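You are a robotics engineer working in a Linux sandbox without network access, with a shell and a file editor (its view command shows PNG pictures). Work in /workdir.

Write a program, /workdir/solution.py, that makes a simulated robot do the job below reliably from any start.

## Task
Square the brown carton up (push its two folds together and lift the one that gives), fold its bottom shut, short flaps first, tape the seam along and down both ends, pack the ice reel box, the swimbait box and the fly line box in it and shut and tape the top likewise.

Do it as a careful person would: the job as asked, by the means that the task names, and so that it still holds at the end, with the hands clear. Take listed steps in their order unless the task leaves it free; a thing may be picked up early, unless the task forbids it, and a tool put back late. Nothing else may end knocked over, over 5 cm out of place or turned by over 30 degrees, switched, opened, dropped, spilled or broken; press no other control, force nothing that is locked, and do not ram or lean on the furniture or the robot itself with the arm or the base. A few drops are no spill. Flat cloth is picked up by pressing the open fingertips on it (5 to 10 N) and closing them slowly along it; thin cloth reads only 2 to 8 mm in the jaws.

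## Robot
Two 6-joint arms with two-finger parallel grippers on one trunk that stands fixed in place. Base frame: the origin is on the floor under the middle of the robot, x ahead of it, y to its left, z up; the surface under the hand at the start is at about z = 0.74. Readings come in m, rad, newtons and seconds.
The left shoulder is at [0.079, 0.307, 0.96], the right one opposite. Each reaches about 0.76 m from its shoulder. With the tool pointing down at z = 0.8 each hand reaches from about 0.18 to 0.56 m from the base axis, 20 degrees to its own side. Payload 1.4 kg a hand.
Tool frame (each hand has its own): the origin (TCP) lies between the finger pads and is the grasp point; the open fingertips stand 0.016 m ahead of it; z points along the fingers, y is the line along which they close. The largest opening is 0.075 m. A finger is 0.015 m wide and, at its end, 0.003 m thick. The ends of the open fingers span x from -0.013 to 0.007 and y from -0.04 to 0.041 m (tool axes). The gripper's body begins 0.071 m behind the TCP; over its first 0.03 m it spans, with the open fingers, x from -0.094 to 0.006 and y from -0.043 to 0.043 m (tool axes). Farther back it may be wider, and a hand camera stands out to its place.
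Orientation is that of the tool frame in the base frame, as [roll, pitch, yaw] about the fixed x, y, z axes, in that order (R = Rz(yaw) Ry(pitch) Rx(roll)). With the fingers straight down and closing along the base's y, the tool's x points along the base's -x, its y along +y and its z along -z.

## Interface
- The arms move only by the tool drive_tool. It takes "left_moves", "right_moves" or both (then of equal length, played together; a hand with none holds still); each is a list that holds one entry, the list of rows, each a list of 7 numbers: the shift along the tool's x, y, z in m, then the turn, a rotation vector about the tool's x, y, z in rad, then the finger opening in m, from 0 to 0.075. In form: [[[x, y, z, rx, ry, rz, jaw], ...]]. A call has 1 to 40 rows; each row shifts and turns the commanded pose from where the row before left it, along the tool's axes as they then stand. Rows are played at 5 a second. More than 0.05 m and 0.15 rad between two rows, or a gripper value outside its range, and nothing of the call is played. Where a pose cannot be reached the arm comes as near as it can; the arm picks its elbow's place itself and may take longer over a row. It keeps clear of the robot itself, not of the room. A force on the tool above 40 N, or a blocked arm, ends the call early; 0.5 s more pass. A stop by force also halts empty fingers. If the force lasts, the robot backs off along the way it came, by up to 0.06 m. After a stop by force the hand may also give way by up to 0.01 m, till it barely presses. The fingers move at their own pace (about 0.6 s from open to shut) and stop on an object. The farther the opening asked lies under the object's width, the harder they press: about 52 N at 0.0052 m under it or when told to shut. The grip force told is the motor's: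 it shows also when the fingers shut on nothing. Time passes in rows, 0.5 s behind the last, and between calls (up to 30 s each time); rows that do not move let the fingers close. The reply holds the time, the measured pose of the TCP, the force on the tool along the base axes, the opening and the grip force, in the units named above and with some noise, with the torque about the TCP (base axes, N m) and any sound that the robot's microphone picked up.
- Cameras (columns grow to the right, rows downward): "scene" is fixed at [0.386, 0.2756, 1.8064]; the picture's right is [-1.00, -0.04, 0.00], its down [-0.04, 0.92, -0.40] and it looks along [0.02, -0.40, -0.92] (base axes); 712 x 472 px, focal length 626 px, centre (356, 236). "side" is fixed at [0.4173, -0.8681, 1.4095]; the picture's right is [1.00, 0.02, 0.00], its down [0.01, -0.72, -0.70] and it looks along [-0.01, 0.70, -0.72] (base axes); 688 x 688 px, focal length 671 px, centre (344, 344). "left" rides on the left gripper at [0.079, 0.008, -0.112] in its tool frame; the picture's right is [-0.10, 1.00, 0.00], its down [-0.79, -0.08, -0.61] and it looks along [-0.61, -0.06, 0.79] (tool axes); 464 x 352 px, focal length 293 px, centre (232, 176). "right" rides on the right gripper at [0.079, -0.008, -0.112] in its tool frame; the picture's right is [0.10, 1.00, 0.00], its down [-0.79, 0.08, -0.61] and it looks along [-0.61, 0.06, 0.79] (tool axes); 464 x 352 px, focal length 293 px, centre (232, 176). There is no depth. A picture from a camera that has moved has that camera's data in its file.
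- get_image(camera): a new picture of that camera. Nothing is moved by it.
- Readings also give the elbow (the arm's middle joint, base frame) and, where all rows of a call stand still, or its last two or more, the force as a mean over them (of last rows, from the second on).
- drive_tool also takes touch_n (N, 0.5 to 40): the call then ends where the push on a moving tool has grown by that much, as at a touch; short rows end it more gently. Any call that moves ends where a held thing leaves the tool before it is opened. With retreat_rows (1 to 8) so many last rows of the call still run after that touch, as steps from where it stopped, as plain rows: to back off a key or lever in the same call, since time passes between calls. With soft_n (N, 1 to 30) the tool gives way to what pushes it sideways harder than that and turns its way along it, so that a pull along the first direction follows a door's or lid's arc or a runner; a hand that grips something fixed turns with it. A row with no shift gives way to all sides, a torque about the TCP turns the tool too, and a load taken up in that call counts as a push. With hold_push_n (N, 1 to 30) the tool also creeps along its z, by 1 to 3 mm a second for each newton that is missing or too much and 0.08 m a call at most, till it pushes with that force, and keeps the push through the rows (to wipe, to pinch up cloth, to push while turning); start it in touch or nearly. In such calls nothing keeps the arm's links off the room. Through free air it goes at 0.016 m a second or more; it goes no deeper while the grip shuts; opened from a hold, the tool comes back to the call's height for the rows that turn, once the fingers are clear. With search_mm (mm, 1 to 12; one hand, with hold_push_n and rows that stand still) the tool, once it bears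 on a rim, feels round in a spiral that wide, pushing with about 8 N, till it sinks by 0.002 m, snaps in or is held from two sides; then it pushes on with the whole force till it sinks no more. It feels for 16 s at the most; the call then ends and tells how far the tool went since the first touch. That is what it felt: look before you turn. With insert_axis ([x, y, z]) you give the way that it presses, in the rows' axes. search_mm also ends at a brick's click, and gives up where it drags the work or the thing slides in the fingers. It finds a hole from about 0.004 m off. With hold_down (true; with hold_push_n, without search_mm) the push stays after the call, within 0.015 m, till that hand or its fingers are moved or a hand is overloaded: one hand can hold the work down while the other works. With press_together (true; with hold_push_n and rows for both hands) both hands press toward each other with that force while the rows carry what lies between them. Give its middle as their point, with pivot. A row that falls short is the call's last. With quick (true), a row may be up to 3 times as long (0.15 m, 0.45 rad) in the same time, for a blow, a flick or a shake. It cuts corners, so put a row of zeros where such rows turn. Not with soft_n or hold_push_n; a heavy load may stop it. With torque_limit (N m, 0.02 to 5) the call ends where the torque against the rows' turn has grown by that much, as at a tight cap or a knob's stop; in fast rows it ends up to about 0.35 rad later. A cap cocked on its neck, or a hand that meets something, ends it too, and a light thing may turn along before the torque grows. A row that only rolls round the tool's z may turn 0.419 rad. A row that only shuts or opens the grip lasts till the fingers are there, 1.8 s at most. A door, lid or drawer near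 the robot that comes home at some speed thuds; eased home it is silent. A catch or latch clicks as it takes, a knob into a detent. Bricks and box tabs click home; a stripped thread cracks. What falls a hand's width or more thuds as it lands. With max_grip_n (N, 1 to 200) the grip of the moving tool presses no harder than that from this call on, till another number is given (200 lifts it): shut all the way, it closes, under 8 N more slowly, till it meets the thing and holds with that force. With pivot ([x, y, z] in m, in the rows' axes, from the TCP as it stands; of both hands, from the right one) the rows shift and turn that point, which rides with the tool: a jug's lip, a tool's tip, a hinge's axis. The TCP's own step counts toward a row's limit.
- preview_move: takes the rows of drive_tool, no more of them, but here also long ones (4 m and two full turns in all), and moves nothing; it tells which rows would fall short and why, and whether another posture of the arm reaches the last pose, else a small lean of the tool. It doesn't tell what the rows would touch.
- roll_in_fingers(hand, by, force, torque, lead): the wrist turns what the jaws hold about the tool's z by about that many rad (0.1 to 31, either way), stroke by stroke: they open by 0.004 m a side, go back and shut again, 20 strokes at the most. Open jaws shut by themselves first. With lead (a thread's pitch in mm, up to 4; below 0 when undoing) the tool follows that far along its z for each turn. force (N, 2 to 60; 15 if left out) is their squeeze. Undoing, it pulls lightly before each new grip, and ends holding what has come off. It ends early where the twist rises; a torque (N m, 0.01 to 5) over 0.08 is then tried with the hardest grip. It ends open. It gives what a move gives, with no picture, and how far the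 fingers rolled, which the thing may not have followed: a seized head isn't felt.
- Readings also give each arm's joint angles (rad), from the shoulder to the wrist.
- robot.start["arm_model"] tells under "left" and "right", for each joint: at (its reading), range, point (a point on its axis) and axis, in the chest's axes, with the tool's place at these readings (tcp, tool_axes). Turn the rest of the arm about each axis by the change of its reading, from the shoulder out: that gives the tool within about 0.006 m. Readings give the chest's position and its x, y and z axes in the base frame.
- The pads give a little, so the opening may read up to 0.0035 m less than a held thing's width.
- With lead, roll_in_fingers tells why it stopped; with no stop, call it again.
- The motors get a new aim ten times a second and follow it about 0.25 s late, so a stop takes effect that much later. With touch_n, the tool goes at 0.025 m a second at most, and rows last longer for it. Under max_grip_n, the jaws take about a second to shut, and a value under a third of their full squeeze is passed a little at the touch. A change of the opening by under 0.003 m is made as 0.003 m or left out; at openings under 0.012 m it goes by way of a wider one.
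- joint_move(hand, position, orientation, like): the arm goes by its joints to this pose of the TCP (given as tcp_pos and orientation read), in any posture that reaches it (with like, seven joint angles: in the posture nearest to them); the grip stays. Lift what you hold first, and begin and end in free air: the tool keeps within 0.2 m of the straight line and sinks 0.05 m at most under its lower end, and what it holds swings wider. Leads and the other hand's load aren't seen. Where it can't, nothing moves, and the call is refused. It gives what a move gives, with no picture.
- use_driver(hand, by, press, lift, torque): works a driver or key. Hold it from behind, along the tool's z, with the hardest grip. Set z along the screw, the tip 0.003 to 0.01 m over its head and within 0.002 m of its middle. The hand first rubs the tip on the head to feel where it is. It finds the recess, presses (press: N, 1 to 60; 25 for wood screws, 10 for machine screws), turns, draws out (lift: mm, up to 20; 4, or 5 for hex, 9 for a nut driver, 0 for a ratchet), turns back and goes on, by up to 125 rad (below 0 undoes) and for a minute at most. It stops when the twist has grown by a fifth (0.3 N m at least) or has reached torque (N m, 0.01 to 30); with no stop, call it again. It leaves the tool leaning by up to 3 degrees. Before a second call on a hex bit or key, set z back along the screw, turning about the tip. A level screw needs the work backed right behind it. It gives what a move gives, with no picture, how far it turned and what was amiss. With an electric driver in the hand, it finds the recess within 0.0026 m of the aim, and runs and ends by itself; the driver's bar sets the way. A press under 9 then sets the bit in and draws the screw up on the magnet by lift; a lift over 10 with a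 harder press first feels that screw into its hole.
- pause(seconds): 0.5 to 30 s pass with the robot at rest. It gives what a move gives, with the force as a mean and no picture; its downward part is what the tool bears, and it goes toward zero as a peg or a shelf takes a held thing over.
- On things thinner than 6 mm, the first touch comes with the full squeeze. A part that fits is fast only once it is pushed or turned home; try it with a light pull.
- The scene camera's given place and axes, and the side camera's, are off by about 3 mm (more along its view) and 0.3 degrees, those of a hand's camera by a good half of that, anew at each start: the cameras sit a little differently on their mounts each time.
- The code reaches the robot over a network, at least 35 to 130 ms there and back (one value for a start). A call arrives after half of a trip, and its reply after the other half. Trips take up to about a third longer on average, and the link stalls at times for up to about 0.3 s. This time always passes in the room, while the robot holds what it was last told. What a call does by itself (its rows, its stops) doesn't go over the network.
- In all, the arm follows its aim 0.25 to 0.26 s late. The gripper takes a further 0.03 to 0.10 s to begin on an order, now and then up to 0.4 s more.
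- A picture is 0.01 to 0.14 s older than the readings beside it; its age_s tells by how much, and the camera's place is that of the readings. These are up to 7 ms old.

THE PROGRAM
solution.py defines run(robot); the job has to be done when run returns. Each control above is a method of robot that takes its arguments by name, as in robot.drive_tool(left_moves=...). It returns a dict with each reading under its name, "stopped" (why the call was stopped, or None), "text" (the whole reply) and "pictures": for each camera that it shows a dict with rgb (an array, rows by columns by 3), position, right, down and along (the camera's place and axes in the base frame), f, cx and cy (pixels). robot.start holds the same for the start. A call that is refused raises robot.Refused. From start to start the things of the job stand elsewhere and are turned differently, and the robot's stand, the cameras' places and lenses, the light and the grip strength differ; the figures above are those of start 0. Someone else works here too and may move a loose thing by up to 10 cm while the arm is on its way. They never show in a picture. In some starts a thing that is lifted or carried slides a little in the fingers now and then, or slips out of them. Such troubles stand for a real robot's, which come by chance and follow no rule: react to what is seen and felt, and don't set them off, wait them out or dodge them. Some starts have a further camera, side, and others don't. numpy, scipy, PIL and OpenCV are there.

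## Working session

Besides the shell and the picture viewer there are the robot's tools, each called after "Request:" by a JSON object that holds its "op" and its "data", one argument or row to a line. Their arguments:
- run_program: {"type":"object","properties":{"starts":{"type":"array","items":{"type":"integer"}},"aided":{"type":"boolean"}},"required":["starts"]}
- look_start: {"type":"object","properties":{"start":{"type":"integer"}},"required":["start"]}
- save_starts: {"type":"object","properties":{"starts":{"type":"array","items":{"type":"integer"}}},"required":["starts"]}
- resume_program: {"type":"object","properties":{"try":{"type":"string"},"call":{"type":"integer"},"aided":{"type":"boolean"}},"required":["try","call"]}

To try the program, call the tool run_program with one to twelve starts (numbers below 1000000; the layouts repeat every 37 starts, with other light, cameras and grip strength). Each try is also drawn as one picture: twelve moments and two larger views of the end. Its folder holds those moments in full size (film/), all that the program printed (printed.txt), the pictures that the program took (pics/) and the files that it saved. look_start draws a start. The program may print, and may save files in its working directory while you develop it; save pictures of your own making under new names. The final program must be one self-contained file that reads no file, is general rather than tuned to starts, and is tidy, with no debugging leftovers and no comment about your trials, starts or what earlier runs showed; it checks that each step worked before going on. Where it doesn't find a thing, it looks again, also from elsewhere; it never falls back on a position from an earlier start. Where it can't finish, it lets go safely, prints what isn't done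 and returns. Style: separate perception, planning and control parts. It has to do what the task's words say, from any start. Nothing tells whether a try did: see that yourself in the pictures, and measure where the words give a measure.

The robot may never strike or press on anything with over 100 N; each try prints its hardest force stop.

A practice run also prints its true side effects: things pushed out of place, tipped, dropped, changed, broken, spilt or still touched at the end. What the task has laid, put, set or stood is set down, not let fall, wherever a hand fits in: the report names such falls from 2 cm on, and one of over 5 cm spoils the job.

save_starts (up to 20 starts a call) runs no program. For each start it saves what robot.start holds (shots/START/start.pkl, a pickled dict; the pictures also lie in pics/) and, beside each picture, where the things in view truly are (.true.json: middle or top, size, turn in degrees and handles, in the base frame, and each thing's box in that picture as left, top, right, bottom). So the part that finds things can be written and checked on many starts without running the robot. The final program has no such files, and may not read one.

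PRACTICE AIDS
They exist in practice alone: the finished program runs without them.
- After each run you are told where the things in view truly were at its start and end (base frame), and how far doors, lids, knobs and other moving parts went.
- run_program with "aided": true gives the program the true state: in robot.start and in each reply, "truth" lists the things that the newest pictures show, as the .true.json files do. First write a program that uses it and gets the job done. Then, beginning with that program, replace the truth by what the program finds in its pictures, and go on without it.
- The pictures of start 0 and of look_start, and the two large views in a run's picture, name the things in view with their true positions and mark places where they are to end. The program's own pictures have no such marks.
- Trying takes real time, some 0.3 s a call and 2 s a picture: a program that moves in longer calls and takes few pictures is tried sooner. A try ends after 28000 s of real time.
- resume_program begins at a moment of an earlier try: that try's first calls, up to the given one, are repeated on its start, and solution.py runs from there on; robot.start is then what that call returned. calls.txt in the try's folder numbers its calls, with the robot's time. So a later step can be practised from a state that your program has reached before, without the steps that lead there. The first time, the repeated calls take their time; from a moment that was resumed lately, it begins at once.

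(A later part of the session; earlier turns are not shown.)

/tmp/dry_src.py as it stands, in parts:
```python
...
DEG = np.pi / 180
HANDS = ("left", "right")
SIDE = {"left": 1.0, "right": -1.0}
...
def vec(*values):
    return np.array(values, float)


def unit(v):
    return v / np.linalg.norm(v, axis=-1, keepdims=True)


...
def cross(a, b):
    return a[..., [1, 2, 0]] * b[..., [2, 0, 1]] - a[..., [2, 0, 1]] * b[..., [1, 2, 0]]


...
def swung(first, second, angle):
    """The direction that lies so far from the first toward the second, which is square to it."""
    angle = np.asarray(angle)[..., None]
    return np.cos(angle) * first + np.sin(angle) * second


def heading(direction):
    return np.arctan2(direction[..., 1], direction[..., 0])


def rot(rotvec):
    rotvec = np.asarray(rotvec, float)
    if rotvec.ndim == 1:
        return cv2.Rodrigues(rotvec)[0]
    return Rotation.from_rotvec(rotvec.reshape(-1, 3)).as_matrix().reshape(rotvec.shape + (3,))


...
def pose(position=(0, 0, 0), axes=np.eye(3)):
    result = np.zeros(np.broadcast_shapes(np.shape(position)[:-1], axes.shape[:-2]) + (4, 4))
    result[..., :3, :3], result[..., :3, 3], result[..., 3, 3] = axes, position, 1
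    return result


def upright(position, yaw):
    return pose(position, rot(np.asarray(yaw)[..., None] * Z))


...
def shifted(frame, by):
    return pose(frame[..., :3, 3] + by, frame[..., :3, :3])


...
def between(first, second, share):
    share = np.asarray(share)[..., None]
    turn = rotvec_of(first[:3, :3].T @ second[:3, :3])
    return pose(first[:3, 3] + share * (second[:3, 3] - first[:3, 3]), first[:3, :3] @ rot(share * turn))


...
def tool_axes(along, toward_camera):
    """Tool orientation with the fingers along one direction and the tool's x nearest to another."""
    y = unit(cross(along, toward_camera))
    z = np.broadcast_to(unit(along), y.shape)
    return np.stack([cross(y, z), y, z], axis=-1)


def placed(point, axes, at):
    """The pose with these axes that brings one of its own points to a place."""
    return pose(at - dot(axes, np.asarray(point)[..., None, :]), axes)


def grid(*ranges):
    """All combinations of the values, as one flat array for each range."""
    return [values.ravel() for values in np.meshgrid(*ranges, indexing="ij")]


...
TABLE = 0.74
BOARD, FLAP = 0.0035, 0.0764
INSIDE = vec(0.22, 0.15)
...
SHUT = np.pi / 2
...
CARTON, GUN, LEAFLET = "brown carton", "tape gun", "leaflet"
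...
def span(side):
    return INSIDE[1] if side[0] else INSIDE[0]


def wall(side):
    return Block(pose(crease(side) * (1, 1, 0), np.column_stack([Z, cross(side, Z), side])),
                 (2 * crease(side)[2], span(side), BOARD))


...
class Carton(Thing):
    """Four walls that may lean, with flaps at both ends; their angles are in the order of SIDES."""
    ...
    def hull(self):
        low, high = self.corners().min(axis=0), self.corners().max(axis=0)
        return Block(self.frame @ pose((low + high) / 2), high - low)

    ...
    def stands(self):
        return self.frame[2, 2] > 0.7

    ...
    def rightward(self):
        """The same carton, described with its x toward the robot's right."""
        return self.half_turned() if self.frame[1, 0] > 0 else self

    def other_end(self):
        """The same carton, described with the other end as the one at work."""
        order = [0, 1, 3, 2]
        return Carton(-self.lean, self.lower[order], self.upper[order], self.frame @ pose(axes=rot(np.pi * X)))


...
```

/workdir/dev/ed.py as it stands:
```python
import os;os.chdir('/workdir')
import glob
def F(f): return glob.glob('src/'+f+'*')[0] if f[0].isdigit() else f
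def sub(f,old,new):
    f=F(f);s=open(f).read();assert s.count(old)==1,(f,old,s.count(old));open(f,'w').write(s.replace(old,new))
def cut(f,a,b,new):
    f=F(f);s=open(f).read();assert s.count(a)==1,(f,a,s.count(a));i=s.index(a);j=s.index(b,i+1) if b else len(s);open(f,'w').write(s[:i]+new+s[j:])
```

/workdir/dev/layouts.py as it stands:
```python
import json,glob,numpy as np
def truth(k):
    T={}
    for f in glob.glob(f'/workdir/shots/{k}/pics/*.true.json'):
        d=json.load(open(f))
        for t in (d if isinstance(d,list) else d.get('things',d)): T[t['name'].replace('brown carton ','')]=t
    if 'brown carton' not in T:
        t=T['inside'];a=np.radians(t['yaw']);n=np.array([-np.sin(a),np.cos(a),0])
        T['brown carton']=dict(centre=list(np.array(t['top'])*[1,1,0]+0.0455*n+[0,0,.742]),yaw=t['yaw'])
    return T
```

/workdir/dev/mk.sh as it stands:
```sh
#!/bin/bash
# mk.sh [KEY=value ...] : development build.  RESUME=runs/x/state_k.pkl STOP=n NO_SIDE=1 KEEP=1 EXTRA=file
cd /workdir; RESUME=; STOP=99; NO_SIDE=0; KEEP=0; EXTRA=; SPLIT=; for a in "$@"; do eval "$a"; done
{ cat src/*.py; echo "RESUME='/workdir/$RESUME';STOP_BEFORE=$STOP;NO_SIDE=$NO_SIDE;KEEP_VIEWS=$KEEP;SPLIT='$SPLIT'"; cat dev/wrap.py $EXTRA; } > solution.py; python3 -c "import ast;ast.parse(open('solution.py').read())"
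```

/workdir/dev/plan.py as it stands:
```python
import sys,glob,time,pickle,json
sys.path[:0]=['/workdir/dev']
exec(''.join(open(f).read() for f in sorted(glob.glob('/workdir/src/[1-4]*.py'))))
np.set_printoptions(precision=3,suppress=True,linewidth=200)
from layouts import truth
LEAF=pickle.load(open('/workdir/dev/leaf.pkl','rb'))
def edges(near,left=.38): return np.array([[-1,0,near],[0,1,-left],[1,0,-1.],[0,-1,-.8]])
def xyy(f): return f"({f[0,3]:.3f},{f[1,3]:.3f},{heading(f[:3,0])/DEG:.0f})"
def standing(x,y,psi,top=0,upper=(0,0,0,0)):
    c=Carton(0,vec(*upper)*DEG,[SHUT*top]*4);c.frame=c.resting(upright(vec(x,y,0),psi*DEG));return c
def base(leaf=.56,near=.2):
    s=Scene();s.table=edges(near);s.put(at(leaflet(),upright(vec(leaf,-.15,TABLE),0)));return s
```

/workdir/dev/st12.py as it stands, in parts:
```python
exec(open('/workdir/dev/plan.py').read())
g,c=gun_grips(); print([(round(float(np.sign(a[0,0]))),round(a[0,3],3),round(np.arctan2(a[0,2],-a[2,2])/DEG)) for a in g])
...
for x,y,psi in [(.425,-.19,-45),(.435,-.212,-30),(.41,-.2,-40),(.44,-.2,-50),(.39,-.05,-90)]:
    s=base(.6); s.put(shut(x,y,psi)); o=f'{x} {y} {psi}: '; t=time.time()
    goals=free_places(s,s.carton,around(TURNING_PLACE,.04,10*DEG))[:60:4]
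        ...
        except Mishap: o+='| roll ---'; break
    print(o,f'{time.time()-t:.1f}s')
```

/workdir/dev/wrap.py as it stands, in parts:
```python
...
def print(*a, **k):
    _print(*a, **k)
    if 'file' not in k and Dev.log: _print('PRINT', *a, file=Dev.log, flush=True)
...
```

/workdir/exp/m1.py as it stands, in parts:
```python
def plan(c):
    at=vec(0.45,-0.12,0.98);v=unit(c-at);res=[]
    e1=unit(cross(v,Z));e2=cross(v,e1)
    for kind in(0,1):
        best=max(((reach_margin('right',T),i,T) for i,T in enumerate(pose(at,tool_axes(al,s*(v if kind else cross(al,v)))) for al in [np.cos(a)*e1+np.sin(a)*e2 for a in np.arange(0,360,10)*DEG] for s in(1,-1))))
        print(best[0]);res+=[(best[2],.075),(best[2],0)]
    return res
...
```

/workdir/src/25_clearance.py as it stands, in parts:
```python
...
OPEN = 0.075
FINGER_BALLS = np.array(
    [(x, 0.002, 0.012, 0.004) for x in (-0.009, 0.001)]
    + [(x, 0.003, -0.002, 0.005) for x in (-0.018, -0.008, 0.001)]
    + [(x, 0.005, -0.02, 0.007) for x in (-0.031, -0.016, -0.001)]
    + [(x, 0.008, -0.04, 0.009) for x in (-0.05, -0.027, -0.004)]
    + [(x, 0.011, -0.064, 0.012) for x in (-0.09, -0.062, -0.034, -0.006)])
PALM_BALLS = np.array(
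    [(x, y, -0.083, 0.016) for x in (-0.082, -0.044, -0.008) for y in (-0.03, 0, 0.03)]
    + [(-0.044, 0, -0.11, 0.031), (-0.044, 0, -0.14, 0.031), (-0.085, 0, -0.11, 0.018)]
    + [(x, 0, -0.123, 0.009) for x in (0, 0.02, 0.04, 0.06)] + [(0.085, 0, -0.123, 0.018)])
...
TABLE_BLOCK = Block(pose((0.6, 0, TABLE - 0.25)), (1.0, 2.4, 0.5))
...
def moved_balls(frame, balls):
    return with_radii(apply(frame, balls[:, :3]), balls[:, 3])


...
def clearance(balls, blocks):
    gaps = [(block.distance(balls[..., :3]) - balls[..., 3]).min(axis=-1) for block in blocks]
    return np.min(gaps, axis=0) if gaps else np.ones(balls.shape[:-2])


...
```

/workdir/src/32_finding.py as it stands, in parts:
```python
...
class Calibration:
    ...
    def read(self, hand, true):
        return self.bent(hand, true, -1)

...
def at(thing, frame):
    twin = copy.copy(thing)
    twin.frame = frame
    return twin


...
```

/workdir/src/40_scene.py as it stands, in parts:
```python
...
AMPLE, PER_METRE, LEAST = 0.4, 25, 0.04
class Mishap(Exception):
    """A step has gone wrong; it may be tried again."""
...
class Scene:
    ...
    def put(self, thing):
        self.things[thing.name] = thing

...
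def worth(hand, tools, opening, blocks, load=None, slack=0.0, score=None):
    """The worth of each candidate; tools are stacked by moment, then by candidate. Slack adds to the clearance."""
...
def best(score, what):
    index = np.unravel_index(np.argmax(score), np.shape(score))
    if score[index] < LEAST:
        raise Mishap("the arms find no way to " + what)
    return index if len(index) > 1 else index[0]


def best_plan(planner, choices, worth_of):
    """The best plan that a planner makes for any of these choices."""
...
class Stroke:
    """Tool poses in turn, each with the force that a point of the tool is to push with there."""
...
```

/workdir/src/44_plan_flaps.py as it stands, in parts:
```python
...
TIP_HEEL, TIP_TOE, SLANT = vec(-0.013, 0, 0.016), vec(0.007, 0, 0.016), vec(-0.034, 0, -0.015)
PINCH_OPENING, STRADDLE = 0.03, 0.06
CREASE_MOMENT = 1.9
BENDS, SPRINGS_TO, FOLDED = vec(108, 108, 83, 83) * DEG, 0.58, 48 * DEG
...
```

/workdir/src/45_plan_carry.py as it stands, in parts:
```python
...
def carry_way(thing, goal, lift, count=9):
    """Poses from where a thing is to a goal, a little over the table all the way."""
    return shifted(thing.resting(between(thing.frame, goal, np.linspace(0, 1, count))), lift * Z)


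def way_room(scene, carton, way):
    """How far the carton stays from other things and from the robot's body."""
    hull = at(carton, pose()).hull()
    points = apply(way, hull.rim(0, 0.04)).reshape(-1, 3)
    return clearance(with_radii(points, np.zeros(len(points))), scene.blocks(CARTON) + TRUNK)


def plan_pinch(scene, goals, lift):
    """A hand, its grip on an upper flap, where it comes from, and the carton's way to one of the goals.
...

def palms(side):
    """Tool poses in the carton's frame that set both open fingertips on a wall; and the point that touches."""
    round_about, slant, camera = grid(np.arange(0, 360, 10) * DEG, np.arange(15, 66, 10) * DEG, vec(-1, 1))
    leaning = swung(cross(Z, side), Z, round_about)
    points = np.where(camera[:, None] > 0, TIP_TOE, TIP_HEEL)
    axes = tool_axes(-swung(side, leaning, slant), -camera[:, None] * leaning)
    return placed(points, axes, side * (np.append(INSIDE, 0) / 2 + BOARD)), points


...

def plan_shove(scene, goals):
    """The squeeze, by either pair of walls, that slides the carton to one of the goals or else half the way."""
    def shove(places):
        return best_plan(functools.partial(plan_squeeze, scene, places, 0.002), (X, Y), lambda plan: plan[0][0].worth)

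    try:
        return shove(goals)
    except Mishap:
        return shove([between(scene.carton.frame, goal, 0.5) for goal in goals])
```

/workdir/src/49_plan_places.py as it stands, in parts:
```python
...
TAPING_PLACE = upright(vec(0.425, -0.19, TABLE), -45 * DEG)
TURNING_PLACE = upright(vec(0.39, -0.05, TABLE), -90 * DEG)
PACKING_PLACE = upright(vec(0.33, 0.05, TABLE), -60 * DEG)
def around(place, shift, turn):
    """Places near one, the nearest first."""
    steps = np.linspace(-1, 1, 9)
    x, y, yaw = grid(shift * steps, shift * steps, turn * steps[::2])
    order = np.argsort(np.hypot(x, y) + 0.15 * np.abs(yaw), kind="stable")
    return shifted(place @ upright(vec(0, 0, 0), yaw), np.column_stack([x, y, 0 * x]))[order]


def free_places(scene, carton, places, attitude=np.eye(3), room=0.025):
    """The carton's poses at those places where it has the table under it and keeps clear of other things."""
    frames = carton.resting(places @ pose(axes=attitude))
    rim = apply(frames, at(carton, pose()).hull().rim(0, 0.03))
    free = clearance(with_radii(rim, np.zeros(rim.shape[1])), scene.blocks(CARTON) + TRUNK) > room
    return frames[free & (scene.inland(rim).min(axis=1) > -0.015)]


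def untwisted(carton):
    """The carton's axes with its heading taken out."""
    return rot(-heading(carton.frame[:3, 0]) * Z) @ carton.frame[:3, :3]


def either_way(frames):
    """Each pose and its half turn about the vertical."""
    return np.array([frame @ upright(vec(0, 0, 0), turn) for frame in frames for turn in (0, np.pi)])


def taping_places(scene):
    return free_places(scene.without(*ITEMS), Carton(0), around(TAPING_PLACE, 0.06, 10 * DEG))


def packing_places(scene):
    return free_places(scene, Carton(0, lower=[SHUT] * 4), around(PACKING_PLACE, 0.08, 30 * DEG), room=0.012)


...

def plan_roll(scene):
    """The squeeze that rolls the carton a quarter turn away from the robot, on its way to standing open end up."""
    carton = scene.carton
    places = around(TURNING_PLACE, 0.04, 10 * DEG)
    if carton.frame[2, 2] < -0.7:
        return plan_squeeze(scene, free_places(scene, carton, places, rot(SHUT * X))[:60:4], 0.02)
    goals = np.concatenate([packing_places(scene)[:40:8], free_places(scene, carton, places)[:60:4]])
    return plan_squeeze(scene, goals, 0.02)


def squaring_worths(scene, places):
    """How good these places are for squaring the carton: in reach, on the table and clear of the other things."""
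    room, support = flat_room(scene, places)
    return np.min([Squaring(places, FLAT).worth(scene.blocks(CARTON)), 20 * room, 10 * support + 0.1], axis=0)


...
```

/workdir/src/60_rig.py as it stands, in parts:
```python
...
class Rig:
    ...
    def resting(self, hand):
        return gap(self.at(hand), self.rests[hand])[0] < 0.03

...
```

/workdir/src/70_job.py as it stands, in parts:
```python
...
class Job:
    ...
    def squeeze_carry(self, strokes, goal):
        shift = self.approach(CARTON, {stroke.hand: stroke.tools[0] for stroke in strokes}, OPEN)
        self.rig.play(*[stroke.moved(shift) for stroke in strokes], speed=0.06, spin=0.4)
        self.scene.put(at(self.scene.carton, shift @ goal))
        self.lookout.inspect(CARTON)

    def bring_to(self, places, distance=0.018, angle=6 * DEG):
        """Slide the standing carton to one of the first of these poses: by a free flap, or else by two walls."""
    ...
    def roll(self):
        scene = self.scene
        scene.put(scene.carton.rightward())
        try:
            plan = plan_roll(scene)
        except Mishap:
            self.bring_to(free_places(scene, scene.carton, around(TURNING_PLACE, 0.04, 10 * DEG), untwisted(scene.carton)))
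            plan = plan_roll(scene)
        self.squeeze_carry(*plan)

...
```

```bash
cd /workdir && cat > /tmp/e.py <<'EOF'
exec(open('/workdir/dev/ed.py').read())
cut('45','def palms(side):','def plan_shove','''def palms(carton, side):
    """Tool poses in the carton's frame that set both fingertips on a wall, the point that touches, and their worth."""
    round_about, slant, camera, along = grid(np.arange(0, 360, 15) * DEG, np.arange(10, 61, 10) * DEG, vec(-1, 1),
                                             vec(-0.2, 0, 0.2) * span(side))
    leaning = swung(cross(Z, side), Z, round_about)
    points = np.where(camera[:, None] > 0, TIP_TOE, TIP_HEEL)
    axes = tool_axes(-swung(side, leaning, slant), -camera[:, None] * leaning)
    tools = placed(points, axes, side * (np.append(INSIDE, 0) / 2 + BOARD) + along[:, None] * cross(Z, side))
    balls = moved_balls(tools, np.vstack([FINGER_BALLS[5:] + (0, SPREAD / 2, 0, 0), PALM_BALLS]))
    room = clearance(balls, [at(carton, pose()).hull()])
    keep = room > 0.003
    return tools[keep], points[keep], along[keep]


def plan_squeeze(scene, goals, lift, axis=X, force=6):
    """Strokes in which both hands take the carton between them by two walls and carry it to one of the goals."""
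    carton, plans = scene.carton, []
    blocks = scene.blocks(CARTON) + [TABLE_BLOCK]
    ends = {hand: axis * SIDE[hand] * np.sign(carton.frame[1, :3] @ axis) for hand in HANDS}
    grips, points, spots, first = {}, {}, {}, {}
    for hand, end in ends.items():
        tools, touching, along = palms(carton, end)
        score = worth(hand, [carton.frame @ shifted(tools, 0.025 * end)], SPREAD, blocks + [carton.hull()])
        keep = score > LEAST
        grips[hand], points[hand], first[hand] = tools[keep], touching[keep], score[keep]
        spots[hand] = np.rint(100 * along[keep] * SIDE[hand])
    for rank, goal in enumerate(goals if all(map(len, grips.values())) else ()):
        way = np.concatenate([carton.frame[None], carry_way(carton, goal, lift), goal[None]])
        room = PER_METRE * way_room(scene, carton, way[2:])
        tools = {hand: np.concatenate([way[1::2, None] @ shifted(grips[hand], -0.008 * end),
                                       [goal @ shifted(grips[hand], 0.025 * end)]]) for hand, end in ends.items()}
        scores = {hand: worth(hand, tools[hand], SPREAD, blocks, score=np.minimum(first[hand], room)) for hand in HANDS}
        for spot in np.unique(spots["left"]):
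            facing = {hand: np.where(spots[hand] == spot, scores[hand], 0) for hand in HANDS}
            plans.append((min(score.max() for score in facing.values()) - 0.002 * rank - 0.01 * abs(spot), way,
                          {hand: facing[hand].argmax() for hand in HANDS}))
    score, way, picks = plans[best(vec(0, *[plan[0] for plan in plans]), "take the carton between them") - 1]
    way = np.concatenate([way[:1], way[:1], way, way[-1:], way[-1:]])
    off, firm = np.zeros((len(way), 1)), np.ones((len(way), 1))
    off[[0, -1]], firm[[0, 1, -2, -1]] = 0.025, 0
    return [Stroke(hand, way @ shifted(grips[hand][picks[hand]], off * end), -force * firm * (way[:, :3, :3] @ end),
                   points[hand][picks[hand]], score) for hand, end in ends.items()], way[-1]


''')
sub('44','PINCH_OPENING, STRADDLE = 0.03, 0.06','PINCH_OPENING, STRADDLE, SPREAD = 0.03, 0.06, 0.04')
EOF
python3 /tmp/e.py; cat > dev/st14.py <<'EOF'
exec(open('/workdir/dev/plan.py').read())
def shut(x,y,psi): return standing(x,y,psi,0,(90,90,90,90))
def sl(st,c,ax): return ' '.join(f"{np.degrees(np.arccos(abs(k.tools[1][:3,2]@c.frame[:3,:3]@ax))):.0f}" for k in st)
for x,y,psi in [(.425,-.19,-45),(.41,-.17,-35),(.40,-.12,-60),(.38,-.1,-70),(.39,-.05,-90),(.34,-.05,-90),(.36,0,-90),(.38,-.1,-20),(.36,-.05,0)]:
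    s=base(.6); s.put(shut(x,y,psi)); o=f'{x} {y} {psi}: '; t=time.time()
    for ax,nm in ((X,'X'),(Y,'Y')):
      for sg in (1,-1):
        c=s.carton; away=sg*np.sign(cross(c.frame[:3,:3]@ax,Z)[0])
        att=rot(away*SHUT*ax)
        pl=around(upright(vec(x,y,TABLE),psi*DEG),.05,20*DEG)
        goals=free_places(s,c,pl,att,room=.01)[:200:8]
        try: st,goal=plan_squeeze(s,goals,.015,ax); o+=f'| {nm}{sg:+d} {st[0].worth:.2f} {xyy(goal)} sl {sl(st,c,ax)} '
        except Mishap: o+=f'| {nm}{sg:+d} --- '
    print(o,f'{time.time()-t:.1f}s')
EOF
python3 dev/st14.py
```

```text
0.425 -0.19 -45: | X+1 --- | X-1 --- | Y+1 --- | Y-1 ---  0.3s
0.41 -0.17 -35: | X+1 --- | X-1 --- | Y+1 0.17 (0.385,-0.158,-35) sl 30 30 | Y-1 ---  0.4s
0.4 -0.12 -60: | X+1 0.13 (0.400,-0.120,-80) sl 30 50 | X-1 --- | Y+1 --- | Y-1 ---  0.6s
0.38 -0.1 -70: | X+1 0.20 (0.380,-0.113,-80) sl 30 50 | X-1 --- | Y+1 --- | Y-1 ---  0.5s
0.39 -0.05 -90: | X+1 0.23 (0.353,-0.038,-90) sl 30 40 | X-1 0.15 (0.440,-0.025,-90) sl 20 20 | Y+1 --- | Y-1 ---  0.8s
0.34 -0.05 -90: | X+1 0.19 (0.340,-0.050,-90) sl 30 40 | X-1 0.20 (0.353,-0.038,-90) sl 20 30 | Y+1 --- | Y-1 ---  0.8s
0.36 0 -90: | X+1 0.24 (0.360,0.000,-90) sl 30 30 | X-1 0.19 (0.410,0.025,-90) sl 30 20 | Y+1 --- | Y-1 ---  1.0s
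0.38 -0.1 -20: | X+1 --- | X-1 --- | Y+1 0.18 (0.355,-0.088,-20) sl 30 30 | Y-1 0.19 (0.417,-0.100,-10) sl 20 30  0.8s
0.36 -0.05 0: | X+1 --- | X-1 --- | Y+1 0.23 (0.360,-0.050,0) sl 30 30 | Y-1 0.23 (0.372,-0.038,0) sl 30 30  0.9s<string>:28: RuntimeWarning: invalid value encountered in divide
```

```bash
cd /workdir && cat > dev/st15.py <<'EOF'
exec(open('/workdir/dev/plan.py').read())
def shut(x,y,psi): return standing(x,y,psi,0,(90,90,90,90))
def sl(st,c): return ' '.join(f"{np.degrees(np.arccos(abs(k.tools[1][:3,2]@unit(k.forces[3])))):.0f}" for k in st)
for x,y,psi in [(.425,-.19,-45),(.41,-.17,-35),(.44,-.21,-35),(.43,-.2,-55),(.39,-.15,-50)]:
    s=base(.6); s.put(shut(x,y,psi)); o=f'{x} {y} {psi}: '; t=time.time()
    for g in [(.38,-.1,-50),(.38,-.1,-60),(.38,-.1,-70),(.38,-.1,-80),(.36,-.03,-60),(.36,-.03,-70),(.36,-.03,-80)]:
        goals=s.carton.resting(upright(vec(g[0],g[1],0),g[2]*DEG))[None]
        try: st,goal=best_plan(functools.partial(plan_squeeze,s,goals,.002),(X,Y),lambda p:p[0][0].worth); o+=f'| {st[0].worth:.2f} '
        except Mishap: o+='| ---- '
    print(o,f'{time.time()-t:.1f}s')
for g in [(.38,-.1,-50),(.38,-.1,-60),(.38,-.1,-70),(.38,-.1,-80),(.36,-.03,-50),(.36,-.03,-60),(.36,-.03,-70),(.36,-.03,-80)]:
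    s=base(.6); s.put(shut(*g).other_end().rightward()); c=s.carton
    goals=free_places(s,c,around(upright(vec(.39,-.05,TABLE),-90*DEG),.04,10*DEG),rot(SHUT*X),room=.01)[:60:4]
    try: st,goal=plan_squeeze(s,goals,.015); print(g,f'{st[0].worth:.2f}',xyy(goal),goal[:3,2].round(1),end=' ')
    except Mishap: print(g,'---'); continue
    s.put(at(c,goal))
    for nm,goals in (('P',either_way(packing_places(s)[:30:6])),('T',either_way(taping_places(s)[:30:6]))):
        try: p=plan_pinch(s,[c.resting(g) for g in goals],.02); print(nm,f'{p[0]:.2f}',p[1],xyy(p[4][-1]),end=' ')
        except Mishap: print(nm,'---',end=' ')
    print()
EOF
python3 dev/st15.py 2>&1 | grep -v Warn
```

```text
0.425 -0.19 -45: | 0.21 | ---- | ---- | ---- | ---- | ---- | ----  0.2s
0.41 -0.17 -35: | 0.21 | ---- | ---- | ---- | ---- | ---- | ----  0.3s
0.44 -0.21 -35: | 0.21 | ---- | ---- | ---- | ---- | ---- | ----  0.3s
0.43 -0.2 -55: | ---- | ---- | ---- | ---- | ---- | ---- | ----  0.2s
0.39 -0.15 -50: | 0.21 | 0.18 | 0.18 | 0.18 | 0.18 | 0.18 | 0.18  0.3s
(0.38, -0.1, -50) 0.23 (0.380,-0.040,-90) [-1. -0.  0.] P --- T --- 
(0.38, -0.1, -60) 0.21 (0.390,-0.050,-90) [-1. -0.  0.] P --- T --- 
(0.38, -0.1, -70) 0.20 (0.390,-0.050,-90) [-1. -0.  0.] P --- T --- 
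(0.38, -0.1, -80) 0.22 (0.390,-0.070,-90) [-1. -0.  0.] P --- T --- 
(0.36, -0.03, -50) 0.05 (0.380,-0.050,-85) [-1.  -0.1  0. ] P --- T --- 
(0.36, -0.03, -60) 0.04 (0.380,-0.050,-85) [-1.  -0.1  0. ] P --- T --- 
(0.36, -0.03, -70) 0.11 (0.380,-0.050,-85) [-1.  -0.1  0. ] P --- T --- 
(0.36, -0.03, -80) 0.16 (0.390,-0.050,-80) [-1.  -0.2  0. ] P --- T --- 
```

```bash
cd /workdir && cat > dev/st16.py <<'EOF'
exec(open('/workdir/dev/plan.py').read())
def lie(x,y,psi):
    c=Carton(0,lower=[SHUT]*4); c.frame=c.resting(upright(vec(x,y,0),psi*DEG)@pose(axes=rot(SHUT*X))); return c
print(lie(.39,-.05,-90).frame[:3,2])
for g in [(.39,-.05,-90),(.43,-.05,-90),(.43,-.1,-100),(.39,-.1,-80),(.43,-.1,-70),(.43,0,-70),(.33,-.06,-46)]:
    s=base(.6); c=lie(*g); s.put(c); print(g,end=' ')
    for nm,goals in (('P',packing_places(s)[:30:6]),('T',taping_places(s)[:30:6]),('U',free_places(s,Carton(0,lower=[SHUT]*4),around(upright(vec(.36,-.05,TABLE),g[2]*DEG),.06,30*DEG))[::15])):
        goals=[c.resting(k) for k in either_way(goals)]
        try: p=plan_pinch(s,goals,.02); print('|',nm,f'pinch {p[0]:.2f}',p[1],xyy(p[4][-1]),end=' ')
        except Mishap: print('|',nm,'pinch ---',end=' ')
        try: st,goal=plan_squeeze(s,goals[::2],.015); print(f'sq {st[0].worth:.2f}',xyy(goal),end=' ')
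        except Mishap: print('sq ---',end=' ')
    print()
EOF
python3 dev/st16.py 2>&1 | grep -v Warn
```

```text
[-1. -0.  0.]
(0.39, -0.05, -90) | P pinch --- sq --- | T pinch --- sq --- | U pinch --- sq 0.25 (0.360,-0.050,-90) 
(0.43, -0.05, -90) | P pinch 0.06 right (0.330,0.050,120) sq 0.06 (0.330,0.090,-60) | T pinch 0.06 right (0.425,-0.190,135) sq --- | U pinch 0.14 left (0.360,-0.050,90) sq 0.26 (0.360,-0.050,-90) 
(0.43, -0.1, -100) | P pinch 0.20 right (0.330,0.050,120) sq --- | T pinch 0.20 right (0.425,-0.190,135) sq --- | U pinch 0.18 right (0.345,-0.065,95) sq 0.26 (0.315,-0.095,-100) 
(0.39, -0.1, -80) | P pinch --- sq 0.10 (0.310,0.070,-60) | T pinch --- sq --- | U pinch --- sq 0.20 (0.360,-0.050,-80) 
(0.43, -0.1, -70) | P pinch --- sq 0.10 (0.310,0.070,-60) | T pinch --- sq --- | U pinch --- sq 0.22 (0.315,-0.095,-70) 
(0.43, 0, -70) | P pinch --- sq 0.10 (0.310,0.070,-60) | T pinch --- sq --- | U pinch --- sq 0.21 (0.360,-0.050,-70) 
(0.33, -0.06, -46) | P pinch --- sq --- | T pinch --- sq --- | U pinch --- sq --- 
```

```bash
cd /workdir && cat src/43_plan_flat.py | sed -n 1,62p; cat src/48_plan_tape.py
```

```text
# ----------------------------------------------------------------------------------------------
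# Planning: sliding the flat carton and squaring it up. A place is the middle of the wall that it lies on
# ----------------------------------------------------------------------------------------------

FOLD, SHORT_WALL = INSIDE[0] / 2, INSIDE[1]
FLAT_MIDDLE, FLAT_SIZE = pose((SHORT_WALL / 2, 0, 0.006)), (0.372, 0.255, 0.012)
PAD_EDGE = vec(-0.003, -OPEN / 2, 0.016)
TABLE_FRICTION = 0.38
NOTCH, OVERBENT = 0.008, 139 * DEG


def flat_room(scene, places):
    """How far a flat carton at these places is from other things, and its walls from the table's edge."""
    rim = Block(FLAT_MIDDLE, FLAT_SIZE).rim(0, 0.03)
    points = apply(places, rim[rim[:, 2] > 0.006])
    room = clearance(with_radii(points, np.zeros(points.shape[-2])), scene.blocks(CARTON))
    walls = apply(places, np.column_stack(grid((-FOLD, FOLD + SHORT_WALL), (-0.02, 0.02), [0])))
    return room, scene.inland(walls).min(axis=-1)


def pressed_along(hand, axes, spots, push):
    """A stroke in which the fingertips come down on something, slide it through these spots and let go."""
    pulls = TABLE_FRICTION * push * unit(np.gradient(spots, axis=0) + 1e-9) - push * Z
    spots = np.vstack([spots[0] + 0.03 * Z, spots[0], spots[0], spots, spots[-1], spots[-1], spots[-1] + 0.03 * Z])
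    forces = np.vstack([np.zeros((2, 3)), -push * Z, pulls, -push * Z, np.zeros((2, 3))])
    return Stroke(hand, placed(TIP, axes, spots), forces)


def plan_slide(scene, goal):
    """Strokes in which both hands press on the flat carton and slide it toward a place; and how far it gets."""
    start, axes, plans = scene.carton.place(), attitudes(range(0, 46, 15), 30), []
    for share, order in itertools.product((1, 0.6, 0.35), (HANDS, HANDS[::-1])):
        places = between(start @ FLAT_MIDDLE, goal @ FLAT_MIDDLE, np.linspace(0, share, 9)) @ inverse(FLAT_MIDDLE)
        pick, inset = grid(np.arange(len(axes)), vec(0, 0.04))
        spots, tools, scores = {}, {}, {}
        for hand, end in zip(order, (-1, 1)):
            along = SHORT_WALL / 2 + end * (0.15 - inset)
            spots[hand] = apply(places, along[:, None] * X + 0.009 * Z)
            tools[hand] = placed(TIP, axes[pick], spots[hand][::4])
            scores[hand] = worth(hand, np.concatenate([tools[hand], shifted(tools[hand][::2], 0.03 * Z)]), 0,
                                 scene.blocks(CARTON)) - inset
            palms = arm_balls(hand, tools[hand][0], 0)[:, PALM.start:]
            scores[hand] = np.minimum(scores[hand], PER_METRE * clearance(palms, [TABLE_BLOCK]) - 0.3)
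        try:
            chosen, score = best_pair(tools, scores, dict.fromkeys(HANDS, 0), "slide the carton")
        except Mishap:
            continue
        strokes = [pressed_along(hand, axes[pick[chosen[hand]]], spots[hand][:, chosen[hand]], 9) for hand in HANDS]
        plans.append((min(score, 0.2) + 0.15 * share, strokes, places[-1]))
        if score > 0.15:
            break
    if not plans:
        raise Mishap("the arms find no way to slide the carton")
    return max(plans, key=lambda plan: plan[0])[1:]


class Squaring:
    """The left hand props one fold; a pad of the open right hand pushes the other fold and swings it up and over."""

    def __init__(self, place, opened):
        self.place, self.opened = place, opened
        self.levels = dict.fromkeys(HANDS, 0.0)
# ----------------------------------------------------------------------------------------------
# Planning: taping. The roller goes up the end wall at +x, along the seam and down the other end wall.
# It presses only on the faces and rounds the corners freely; the left hand holds the carton meanwhile
# ----------------------------------------------------------------------------------------------

ON_END, ON_TOP = INSIDE[0] / 2 + BOARD + ROLLER_RADIUS, LID + ROLLER_RADIUS
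END_PUSH, TOP_PUSH, HOLD_PUSHES, HOLD_OPENING = 6.5, 10, (20, 16), 0.03
TAPE_END, OVER_FLAPS, OVER_TOP = -0.011, 0.07, 0.035


def roller_legs(first, last):
    """The roller's x and z, the gun's slope in degrees and the push along x and z; first and last are slopes."""
    return {
        "start": [(ON_END + 0.03, TAPE_END, first, 0, 0), (ON_END, TAPE_END, first, 0, 0),
                  (ON_END, TAPE_END, first, -END_PUSH, 0), (ON_END, 0.038, first, -END_PUSH, 0)],
        "corner": [(ON_END, 0.038, first, 0, 0), (0.135, 0.06, first, 0, 0), (0.13, 0.073, -88, 0, 1),
                   (0.104, 0.074, -82, -1, 0), (0.102, ON_TOP, -82, -1, 0), (0.102, ON_TOP, -82, 0, -TOP_PUSH),
                   (0.04, ON_TOP, -78, -1, -TOP_PUSH)],
        "seam": [(-0.03, ON_TOP, -65, -1, -TOP_PUSH), (-0.102, ON_TOP, -50, -1, -TOP_PUSH),
                 (-0.102, ON_TOP, -50, -1, 0), (-0.108, 0.07, -48, -1, 0), (-0.134, 0.068, last, -1, 0),
                 (-0.137, 0.04, last, 0, -1)],
        "end": [(-ON_END, 0.04, last, 0, -1), (-ON_END, 0.04, last, END_PUSH, -1),
                (-ON_END, TAPE_END, last, END_PUSH, -1)],
        "cut": [(-ON_END, TAPE_END, -48, END_PUSH, 0), (-ON_END - 0.005, TAPE_END - 0.002, -60, END_PUSH, 0),
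                (-ON_END - 0.005, TAPE_END - 0.002, -60, 0, 0), (-ON_END - 0.035, TAPE_END + 0.01, -60, 0, 0)],
    }


def roller_stroke(carton, grip, leg):
    x, z, slope, *push = np.array(leg, float).T
    ahead, up = swung(X, Z, slope * DEG), swung(Z, -X, slope * DEG)
    guns = placed(ROLLER, np.stack([ahead, up, cross(ahead, up)], axis=-1), np.column_stack([x, 0 * x, z]))
    forces = np.column_stack([push[0], 0 * x, push[1]]) @ carton.frame[:3, :3].T
    return Stroke("right", carton.frame @ guns @ grip, forces, apply(inverse(grip), ROLLER))


class Hold:
    """Candidate poses, in the carton's frame, in which the left fingertips lie on a spot of its shut top."""

    def __init__(self, scene, axes, spots, opening, hover, costs=0):
        self.points = np.where(axes[:, 2:, 0] > 0, TIP_HEEL, TIP_TOE)
        self.grips = placed(self.points, axes, spots + LID * Z)
        tools = scene.carton.frame @ self.grips
        score = worth("left", [tools, shifted(tools, hover * Z)], opening, scene.blocks(CARTON, GUN))
        balls = arm_balls("left", tools, opening)
        body = clearance(balls[:, PALM.start:], [scene.carton.folded(range(4), SHUT).hull()])
        self.score = np.minimum(score, PER_METRE * (body - 0.004)) - costs
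        self.good = np.argsort(-self.score)[:np.clip(np.sum(self.score > 0), 1, 250)]
        self.balls = balls[self.good]

    def beside(self, other_arm):
        """The worth, pose and touching point of the best candidate, given all that the other arm sweeps."""
        score = np.minimum(self.score[self.good], apart(self.balls, other_arm))
        score += 0.05 * self.score[self.good]
        return score.max(), self.grips[self.good[score.argmax()]], self.points[self.good[score.argmax()]]


def seam_hold(scene):
    """The open fingers stand astride the seam, so that each closes one long flap."""
    tilt, camera, along = grid(np.arange(0, 71, 5) * DEG, vec(-1, 1), vec(-0.075, -0.06, -0.045))
    axes = tool_axes(swung(-Z, X, tilt), camera[:, None] * swung(X, Z, tilt))
    return Hold(scene, axes, along[:, None] * X, 0.05, OVER_FLAPS)


def top_hold(scene):
    """Both fingertips press on the top, so that the carton does not slide away from the roller."""
    tilt, azimuth, camera, x, y = grid(np.arange(10, 71, 10) * DEG, np.arange(0, 360, 15) * DEG, vec(-1, 1),
                                       vec(-0.03, 0, 0.03, 0.06), vec(0, 0.03, 0.05))
    axes = tool_axes(swung(-Z, swung(X, Y, azimuth), tilt), camera[:, None] * swung(swung(X, Y, azimuth), Z, tilt))
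    return Hold(scene, axes, np.column_stack([x, y, 0 * x]), HOLD_OPENING, OVER_TOP, 0.4 * y + 0.3 * np.abs(x))


class Taping:
    """The grip on the gun, its slopes at both ends and the left hand's two holds, for the carton as it stands."""

    def __init__(self, scene, grips=None):
        self.scene, self.load = scene, scene.things[GUN].load
        self.blocks = scene.blocks(CARTON, GUN) + [TABLE_BLOCK]
        grips = gun_grip(np.ones(3), np.full(3, -0.045), vec(0, 10, 20) * DEG) if grips is None else grips
        holds, plans = (seam_hold(scene), top_hold(scene)), []
        for grip in grips:
            start = max((self.rated(grip, first, 0, ["start", "corner"], holds[0]) for first in (-86, -92, -100)),
                        key=lambda plan: plan[0])
            end = max((self.rated(grip, 0, last, ["end", "cut"], holds[1]) for last in (-40, -35, -30)),
                      key=lambda plan: plan[0] + 0.003 * plan[2])
            rest = self.rated(grip, 0, end[2], ["seam"])[0]
            plans.append((min(start[0], end[0], rest) + 0.05 * (start[0] + end[0]), grip, start, end))
        self.worth, self.grip, start, end = plans[best(vec(*[plan[0] for plan in plans]), "tape the seam")]
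        self.legs, self.holds = roller_legs(start[1], end[2]), (start[3], end[3])

    def rated(self, grip, first, last, names, hold=None):
        legs = roller_legs(first, last)
        tools = roller_stroke(self.scene.carton, grip, sum((legs[name] for name in names), [])).tools
        score = worth("right", tools[:, None], 0.022, self.blocks, self.load(grip))[0]
        if hold is None or score < LEAST:
            return score, first, last, None
        swept = arm_balls("right", tools[[0, len(tools) // 2, -1]], 0.022, self.load(grip)[::2])
        held, *touch = hold.beside(swept[:, PALM.start:].reshape(-1, 4))
        return min(score, held), first, last, touch

    def stroke(self, name):
        return roller_stroke(self.scene.carton, self.grip, self.legs[name])

    def pressed(self, index, heights, pushes):
        """A stroke of the left hand through some heights over one of its holds."""
        grip, point = self.holds[index]
        tools = shifted(self.scene.carton.frame @ grip, vec(*heights)[:, None] * Z)
        return Stroke("left", tools, -vec(*pushes)[:, None] * Z, point)

    def backed(self, name):
        """A leg down the far end, with the hold that takes up most of the roller's sideways push."""
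        roller = self.stroke(name)
        hold = self.pressed(1, [0] * len(roller.tools), [HOLD_PUSHES[1]] * len(roller.tools))
        hold.forces = hold.forces - 0.6 * roller.forces * (1, 1, 0)
        return roller, hold

    def left_over_top(self, index, tool):
        """How far the left fingertips of a tool at this pose are over the shut carton's top."""
        return apply(inverse(self.scene.carton.frame) @ tool, self.holds[index][1])[2] - LID
```

```bash
cd /workdir && cat > /tmp/e.py <<'EOF'
exec(open('/workdir/dev/ed.py').read())
cut('45','def palms(carton, side):',None,'''class Palms:
    """Candidate poses, in the carton's frame, that set both fingertips of a hand on a wall."""

    def __init__(self, scene, hand, side):
        carton = scene.carton
        round_about, slant, camera, spot = grid(np.arange(0, 360, 15) * DEG, np.arange(10, 61, 10) * DEG, vec(-1, 1),
                                                np.arange(-2, 3))
        leaning = swung(cross(Z, side), Z, round_about)
        points = np.where(camera[:, None] > 0, TIP_TOE, TIP_HEEL)
        axes = tool_axes(-swung(side, leaning, slant), -camera[:, None] * leaning)
        along = SIDE[hand] * (span(side) / 4 - 0.019) * spot[:, None] * cross(Z, side)
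        grips = placed(points, axes, side * (np.append(INSIDE, 0) / 2 + BOARD) + along)
        body = moved_balls(grips, np.vstack([FINGER_BALLS[5:] + (0, SPREAD / 2, 0, 0), PALM_BALLS]))
        self.hand, self.side, self.blocks = hand, side, scene.blocks(CARTON) + [TABLE_BLOCK]
        score = worth(hand, [carton.frame @ shifted(grips, 0.025 * side)], SPREAD, self.blocks + [carton.hull()],
                      score=np.where(clearance(body, [at(carton, pose()).hull()]) > 0.003, AMPLE, 0))
        self.grips, self.points, self.spots, self.score = (part[score > LEAST] for part in (grips, points, spot, score))

    def worths(self, way):
        """The worth of each candidate for carrying the carton along a way and letting it go."""
        tools = np.concatenate([way[1::2, None] @ shifted(self.grips, -0.008 * self.side),
                                [way[-1] @ shifted(self.grips, 0.025 * self.side)]])
        return worth(self.hand, tools, SPREAD, self.blocks, score=self.score)

    def stroke(self, index, way, score):
        """Come to the wall, press, carry, ease off and leave."""
        way = np.concatenate([way[:1], way[:1], way, way[-1:], way[-1:]])
        off, firm = np.zeros((len(way), 1)), np.ones((len(way), 1))
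        off[[0, -1]], firm[[0, 1, -2, -1]] = 0.025, 0
        return Stroke(self.hand, way @ shifted(self.grips[index], off * self.side),
                      -SQUEEZE * firm * (way[:, :3, :3] @ self.side), self.points[index], score)


def plan_squeeze(scene, goals, lift, axis=X):
    """Strokes in which both hands take the carton between them by two walls and carry it to one of the goals."""
    carton, plans = scene.carton, []
    pair = [Palms(scene, hand, axis * SIDE[hand] * np.sign(carton.frame[1, :3] @ axis)) for hand in HANDS]
    for rank, goal in enumerate(goals if all(len(palms.grips) for palms in pair) else ()):
        way = np.concatenate([carton.frame[None], carry_way(carton, goal, lift), goal[None]])
        room, scores = PER_METRE * way_room(scene, carton, way[2:]), [palms.worths(way) for palms in pair]
        for spot in range(-2, 3):
            facing = [np.where(palms.spots == spot, score, 0) for palms, score in zip(pair, scores)]
            rating = min(room, *map(np.max, facing)) - 0.002 * rank - 2 * lift * abs(spot)
            plans.append((rating, way, [score.argmax() for score in facing]))
    score, way, picks = plans[best(vec(0, *[plan[0] for plan in plans]), "take the carton between them") - 1]
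    return [palms.stroke(index, way, score) for palms, index in zip(pair, picks)], way[-1]


def plan_shove(scene, goals):
    """The squeeze, by either pair of walls, that slides the carton to one of the goals or else part of the way."""
    frame = scene.carton.frame
    for shift, turn in ((1, 1), (1, 0.5), (1, 0), (0.5, 0.5), (0.5, 0), (0, 0.5)):
        places = [pose(between(frame, goal, shift)[:3, 3], between(frame, goal, turn)[:3, :3]) for goal in goals]
        with contextlib.suppress(Mishap):
            return best_plan(functools.partial(plan_squeeze, scene, places, 0.002), (X, Y), lambda plan: plan[0][0].worth)
    raise Mishap("the arms find no way to slide the carton")


''')
sub('44','CREASE_MOMENT = 1.9','CREASE_MOMENT, SQUEEZE = 1.9, 6')
cut('49','def plan_roll(scene):','def squaring_worths','''def rolling_places(scene):
    """Poses for the carton, as it now rests, from which it can be rolled."""
    carton = scene.carton
    place = ROLLING_PLACE if carton.frame[2, 2] < -0.7 else TURNING_PLACE
    return free_places(scene, carton, around(place, 0.04, 10 * DEG), untwisted(carton), room=0.012)


def plan_roll(scene):
    """The squeeze that rolls the carton a quarter turn, on its way to standing open end up."""
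    carton = scene.carton
    if carton.frame[2, 2] < -0.7:
        goals = free_places(scene, carton, around(TURNING_PLACE, 0.04, 10 * DEG), rot(SHUT * X), room=0.012)[:80:4]
    else:
        places = free_places(scene, carton, around(shifted(TURNING_PLACE, -0.04 * X), 0.04, 20 * DEG), room=0.012)
        goals = np.concatenate([packing_places(scene)[:40:8], places[:80:4]])
    return plan_squeeze(scene, goals, 0.015)


''')
sub('49','TURNING_PLACE = upright','ROLLING_PLACE = upright(vec(0.38, -0.1, TABLE), -55 * DEG)\nTURNING_PLACE = upright')
sub('70','self.bring_to(free_places(scene, scene.carton, around(TURNING_PLACE, 0.04, 10 * DEG), untwisted(scene.carton)))','self.bring_to(rolling_places(scene))')
sub('70','for stroke in strokes}, OPEN)','for stroke in strokes}, SPREAD)')
EOF
python3 /tmp/e.py; cat > dev/st15.py <<'EOF'
exec(open('/workdir/dev/plan.py').read())
def shut(x,y,psi): return standing(x,y,psi,0,(90,90,90,90)).other_end().rightward()
def lie(x,y,psi):
    c=Carton(0,lower=[SHUT]*4); c.frame=c.resting(upright(vec(x,y,0),psi*DEG)@pose(axes=rot(SHUT*X))); return c
for leaf in (.55,.7):
  for c in [shut(*k) for k in [(.425,-.19,-45),(.41,-.17,-35),(.44,-.21,-25),(.43,-.2,-55),(.45,-.22,-60),(.39,-.15,-50),(.37,-.23,-45)]]+[lie(.33,-.06,-46),lie(.4,-.15,-60),lie(.43,.03,-110)]:
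    s=base(leaf); s.put(c); o=xyy(c.frame); t=time.time()
    for i in range(7):
        s.put(s.carton.rightward())
        if s.carton.stands(): break
        try: st,goal=plan_roll(s); k='roll'
        except Mishap:
            try: st,goal=plan_shove(s,s.carton.resting(rolling_places(s)[:12])); k='shove'
            except Mishap: o+=' ---'; break
        o+=f' | {k} {st[0].worth:.2f} {xyy(goal)}'; s.put(at(s.carton,goal))
    print(o,f'{time.time()-t:.1f}s')
EOF
python3 dev/st15.py 2>&1 | grep -v Warn
```

```text
(0.425,-0.190,-45) --- 1.9s
(0.410,-0.170,-35) --- 2.5s
(0.440,-0.210,-25) --- 3.3s
(0.430,-0.200,-55) --- 1.3s
(0.450,-0.220,-60) --- 0.3s
(0.390,-0.150,-50) | roll 0.17 (0.390,-0.050,-90) | roll 0.24 (0.350,-0.050,-90) 0.9s
(0.370,-0.230,-45) | shove 0.22 (0.380,-0.100,-50) | roll 0.22 (0.370,-0.040,-90) | roll 0.19 (0.340,-0.030,-90) 1.2s
(0.330,-0.060,-46) --- 0.3s
(0.400,-0.150,-60) | roll 0.22 (0.350,-0.050,-90) 0.3s
(0.430,0.030,-110) | roll 0.10 (0.340,-0.030,-90) 0.3s
(0.425,-0.190,-45) | shove 0.23 (0.380,-0.100,-50) | roll 0.22 (0.370,-0.040,-90) | roll 0.19 (0.340,-0.030,-90) 1.1s
(0.410,-0.170,-35) | shove 0.26 (0.380,-0.100,-50) | roll 0.22 (0.370,-0.040,-90) | roll 0.19 (0.340,-0.030,-90) 1.2s
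(0.440,-0.210,-25) | shove 0.23 (0.380,-0.100,-50) | roll 0.22 (0.370,-0.040,-90) | roll 0.19 (0.340,-0.030,-90) 1.2s
(0.430,-0.200,-55) | shove 0.17 (0.390,-0.100,-55) | roll 0.24 (0.370,-0.040,-90) | roll 0.19 (0.340,-0.030,-90) 1.1s
(0.450,-0.220,-60) | shove 0.05 (0.380,-0.100,-55) | roll 0.24 (0.370,-0.040,-90) | roll 0.19 (0.340,-0.030,-90) 1.2s
(0.390,-0.150,-50) | roll 0.17 (0.390,-0.050,-90) | roll 0.24 (0.350,-0.050,-90) 1.0s
(0.370,-0.230,-45) | shove 0.27 (0.380,-0.100,-50) | roll 0.22 (0.370,-0.040,-90) | roll 0.19 (0.340,-0.030,-90) 1.2s
(0.330,-0.060,-46) --- 0.3s
(0.400,-0.150,-60) | roll 0.22 (0.350,-0.050,-90) 0.3s
(0.430,0.030,-110) | roll 0.10 (0.340,-0.030,-90) 0.3s
```

```bash
cd /workdir && python3 - <<'EOF' 2>&1 | grep -v Warn
exec(open('/workdir/dev/plan.py').read())
def shut(x,y,psi): return standing(x,y,psi,0,(90,90,90,90)).other_end().rightward()
s=base(.55); T=taping_places(s)[0]; print(xyy(T))
for dx,dy,dp in [(0,0,0),(-.015,.02,10),(.01,-.01,-8),(.01,.01,12),(0,-.02,0)]:
    c=shut(T[0,3]+dx,T[1,3]+dy,heading(T[:3,0])/DEG+dp)
    s=base(.55); s.put(c); o=xyy(c.frame); t=time.time()
    for i in range(7):
        s.put(s.carton.rightward())
        if s.carton.stands(): break
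        try: st,goal=plan_roll(s); k='roll'
        except Mishap:
            try: st,goal=plan_shove(s,s.carton.resting(rolling_places(s)[:12])); k='shove'
            except Mishap: o+=' ---'; break
        o+=f' | {k} {st[0].worth:.2f} {xyy(goal)}'; s.put(at(s.carton,goal))
    print(o,f'{time.time()-t:.1f}s')
EOF
dev/mk.sh STOP=9 SPLIT=squeeze_carry KEEP=1
```

```text
(0.380,-0.190,-50)
(0.380,-0.190,-50) | shove 0.23 (0.380,-0.100,-50) | roll 0.22 (0.370,-0.040,-90) | roll 0.19 (0.340,-0.030,-90) 1.1s
(0.365,-0.170,-40) | shove 0.23 (0.380,-0.100,-50) | roll 0.22 (0.370,-0.040,-90) | roll 0.19 (0.340,-0.030,-90) 1.2s
(0.390,-0.200,-58) | roll 0.18 (0.390,-0.050,-90) | roll 0.24 (0.350,-0.050,-90) 1.0s
(0.390,-0.180,-38) | shove 0.23 (0.380,-0.100,-50) | roll 0.22 (0.370,-0.040,-90) | roll 0.19 (0.340,-0.030,-90) 1.2s
(0.380,-0.210,-50) | shove 0.23 (0.380,-0.100,-50) | roll 0.22 (0.370,-0.040,-90) | roll 0.19 (0.340,-0.030,-90) 1.1s
```

Request:
{"op": "resume_program", "data": {
  "try": "055_start7",
  "call": 367,
  "aided": true
}}

```text
start 7: the program ran to its end; ended at 1162 s after 469 calls; force stops 0; side effects: none; picture: runs/057_start7/film.png
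truly, at the start (base frame, m): ice reel box middle [0.281, 0.12, 0.76], turned 81.0 degrees; brown carton inside top [0.281, -0.25, 0.818], turned -47.0 degrees; swimbait box middle [0.391, 0.06, 0.755], turned -91.0 degrees; fly line box middle [0.483, 0.015, 0.757], turned 31.0 degrees; brown carton back wall middle [0.416, -0.329, 0.751], turned to 178.0 degrees (shut 90.0, open 0.0); brown carton back bottom flap middle [0.351, -0.39, 0.751], turned to 0.0 degrees (shut 90.0, open 0.0); brown carton right wall middle [0.44, -0.355, 0.744], turned to 2.0 degrees (shut 90.0, open 0.0); brown carton right bottom flap middle [0.378, -0.413, 0.744], turned to -0.0 degrees (shut 90.0, open 0.0); brown carton back top flap middle [0.481, -0.268, 0.751], turned to 0.0 degrees (shut 90.0, open 0.0); brown carton front bottom flap middle [0.249, -0.28, 0.742], turned to 0.0 degrees (shut 90.0, open 0.0); brown carton left wall middle [0.29, -0.194, 0.748], turned to 2.0 degrees (shut 90.0, open 0.0); brown carton right top flap middle [0.502, -0.296, 0.744], turned to -0.0 degrees (shut 90.0, open 0.0); brown carton left bottom flap middle [0.228, -0.252, 0.748], turned to 0.0 degrees (shut 90.0, open 0.0); brown carton front top flap middle [0.378, -0.159, 0.742], turned to 0.0 degrees (shut 90.0, open 0.0); brown carton left top flap middle [0.352, -0.136, 0.748], turned to 0.0 degrees (shut 90.0, open 0.0); red tape gun middle [0.364, -0.596, 0.769], turned 10.0 degrees
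truly, at the end (base frame, m): brown carton middle [0.238, -0.056, 0.895], turned 91.0 degrees; ice reel box middle [0.322, 0.246, 0.76], turned -158.0 degrees; swimbait box middle [0.448, 0.243, 0.755], turned -91.0 degrees; fly line box middle [0.546, 0.218, 0.757], turned 91.0 degrees; brown carton right wall middle [0.236, 0.059, 0.818], turned to 87.4 degrees (shut 90.0, open 0.0); brown carton left wall middle [0.24, -0.164, 0.818], turned to 87.4 degrees (shut 90.0, open 0.0); brown carton right top flap middle [0.321, 0.057, 0.819], turned to 5.5 degrees (shut 90.0, open 0.0); brown carton left top flap middle [0.324, -0.157, 0.819], turned to 8.8 degrees (shut 90.0, open 0.0)
truly, parts that move: brown carton back wall turns from 90 (shut) to 0 (open) degrees: 178 at the start, 92.6 to 178 on the way, 92.6 at the end; brown carton back bottom flap turns from 90 (shut) to 0 (open) degrees: 0 at the start, 0 to 90.3 on the way, 90 at the end; brown carton right wall turns from 90 (shut) to 0 (open) degrees: 2 at the start, 2 to 87.4 on the way, 87.4 at the end; brown carton right bottom flap turns from 90 (shut) to 0 (open) degrees: -0 at the start, -0 to 90 on the way, 89.7 at the end; brown carton back top flap turns from 90 (shut) to 0 (open) degrees: 0 at the start, -1.9 to 2.9 on the way, 1.1 at the end; brown carton front bottom flap turns from 90 (shut) to 0 (open) degrees: 0 at the start, 0 to 90.3 on the way, 90 at the end; brown carton left wall turns from 90 (shut) to 0 (open) degrees: 2 at the start, 2 to 87.4 on the way, 87.4 at the end; brown carton right top flap turns from 90 (shut) to 0 (open) degrees: -0 at the start, -0 to 18 on the way, 5.5 at the end
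state 056_start7/state_8.pkl 0.001
trying again: the brown carton is not where it was
trying again: the brown carton is not where it was
trying again: the arms find no way to take the carton between them
trying again: the arms find no way to take the carton between them
trying again: the arms find no way to take the carton between them
trying again: the brown carton is not where it was
FAILED 8 turning the carton over ^^^^^^^^
  File "solution.py", line 2285, in achieve
    raise Stuck("too many attempts have failed")
<run_path>.Stuck: too many attempts have failed
```

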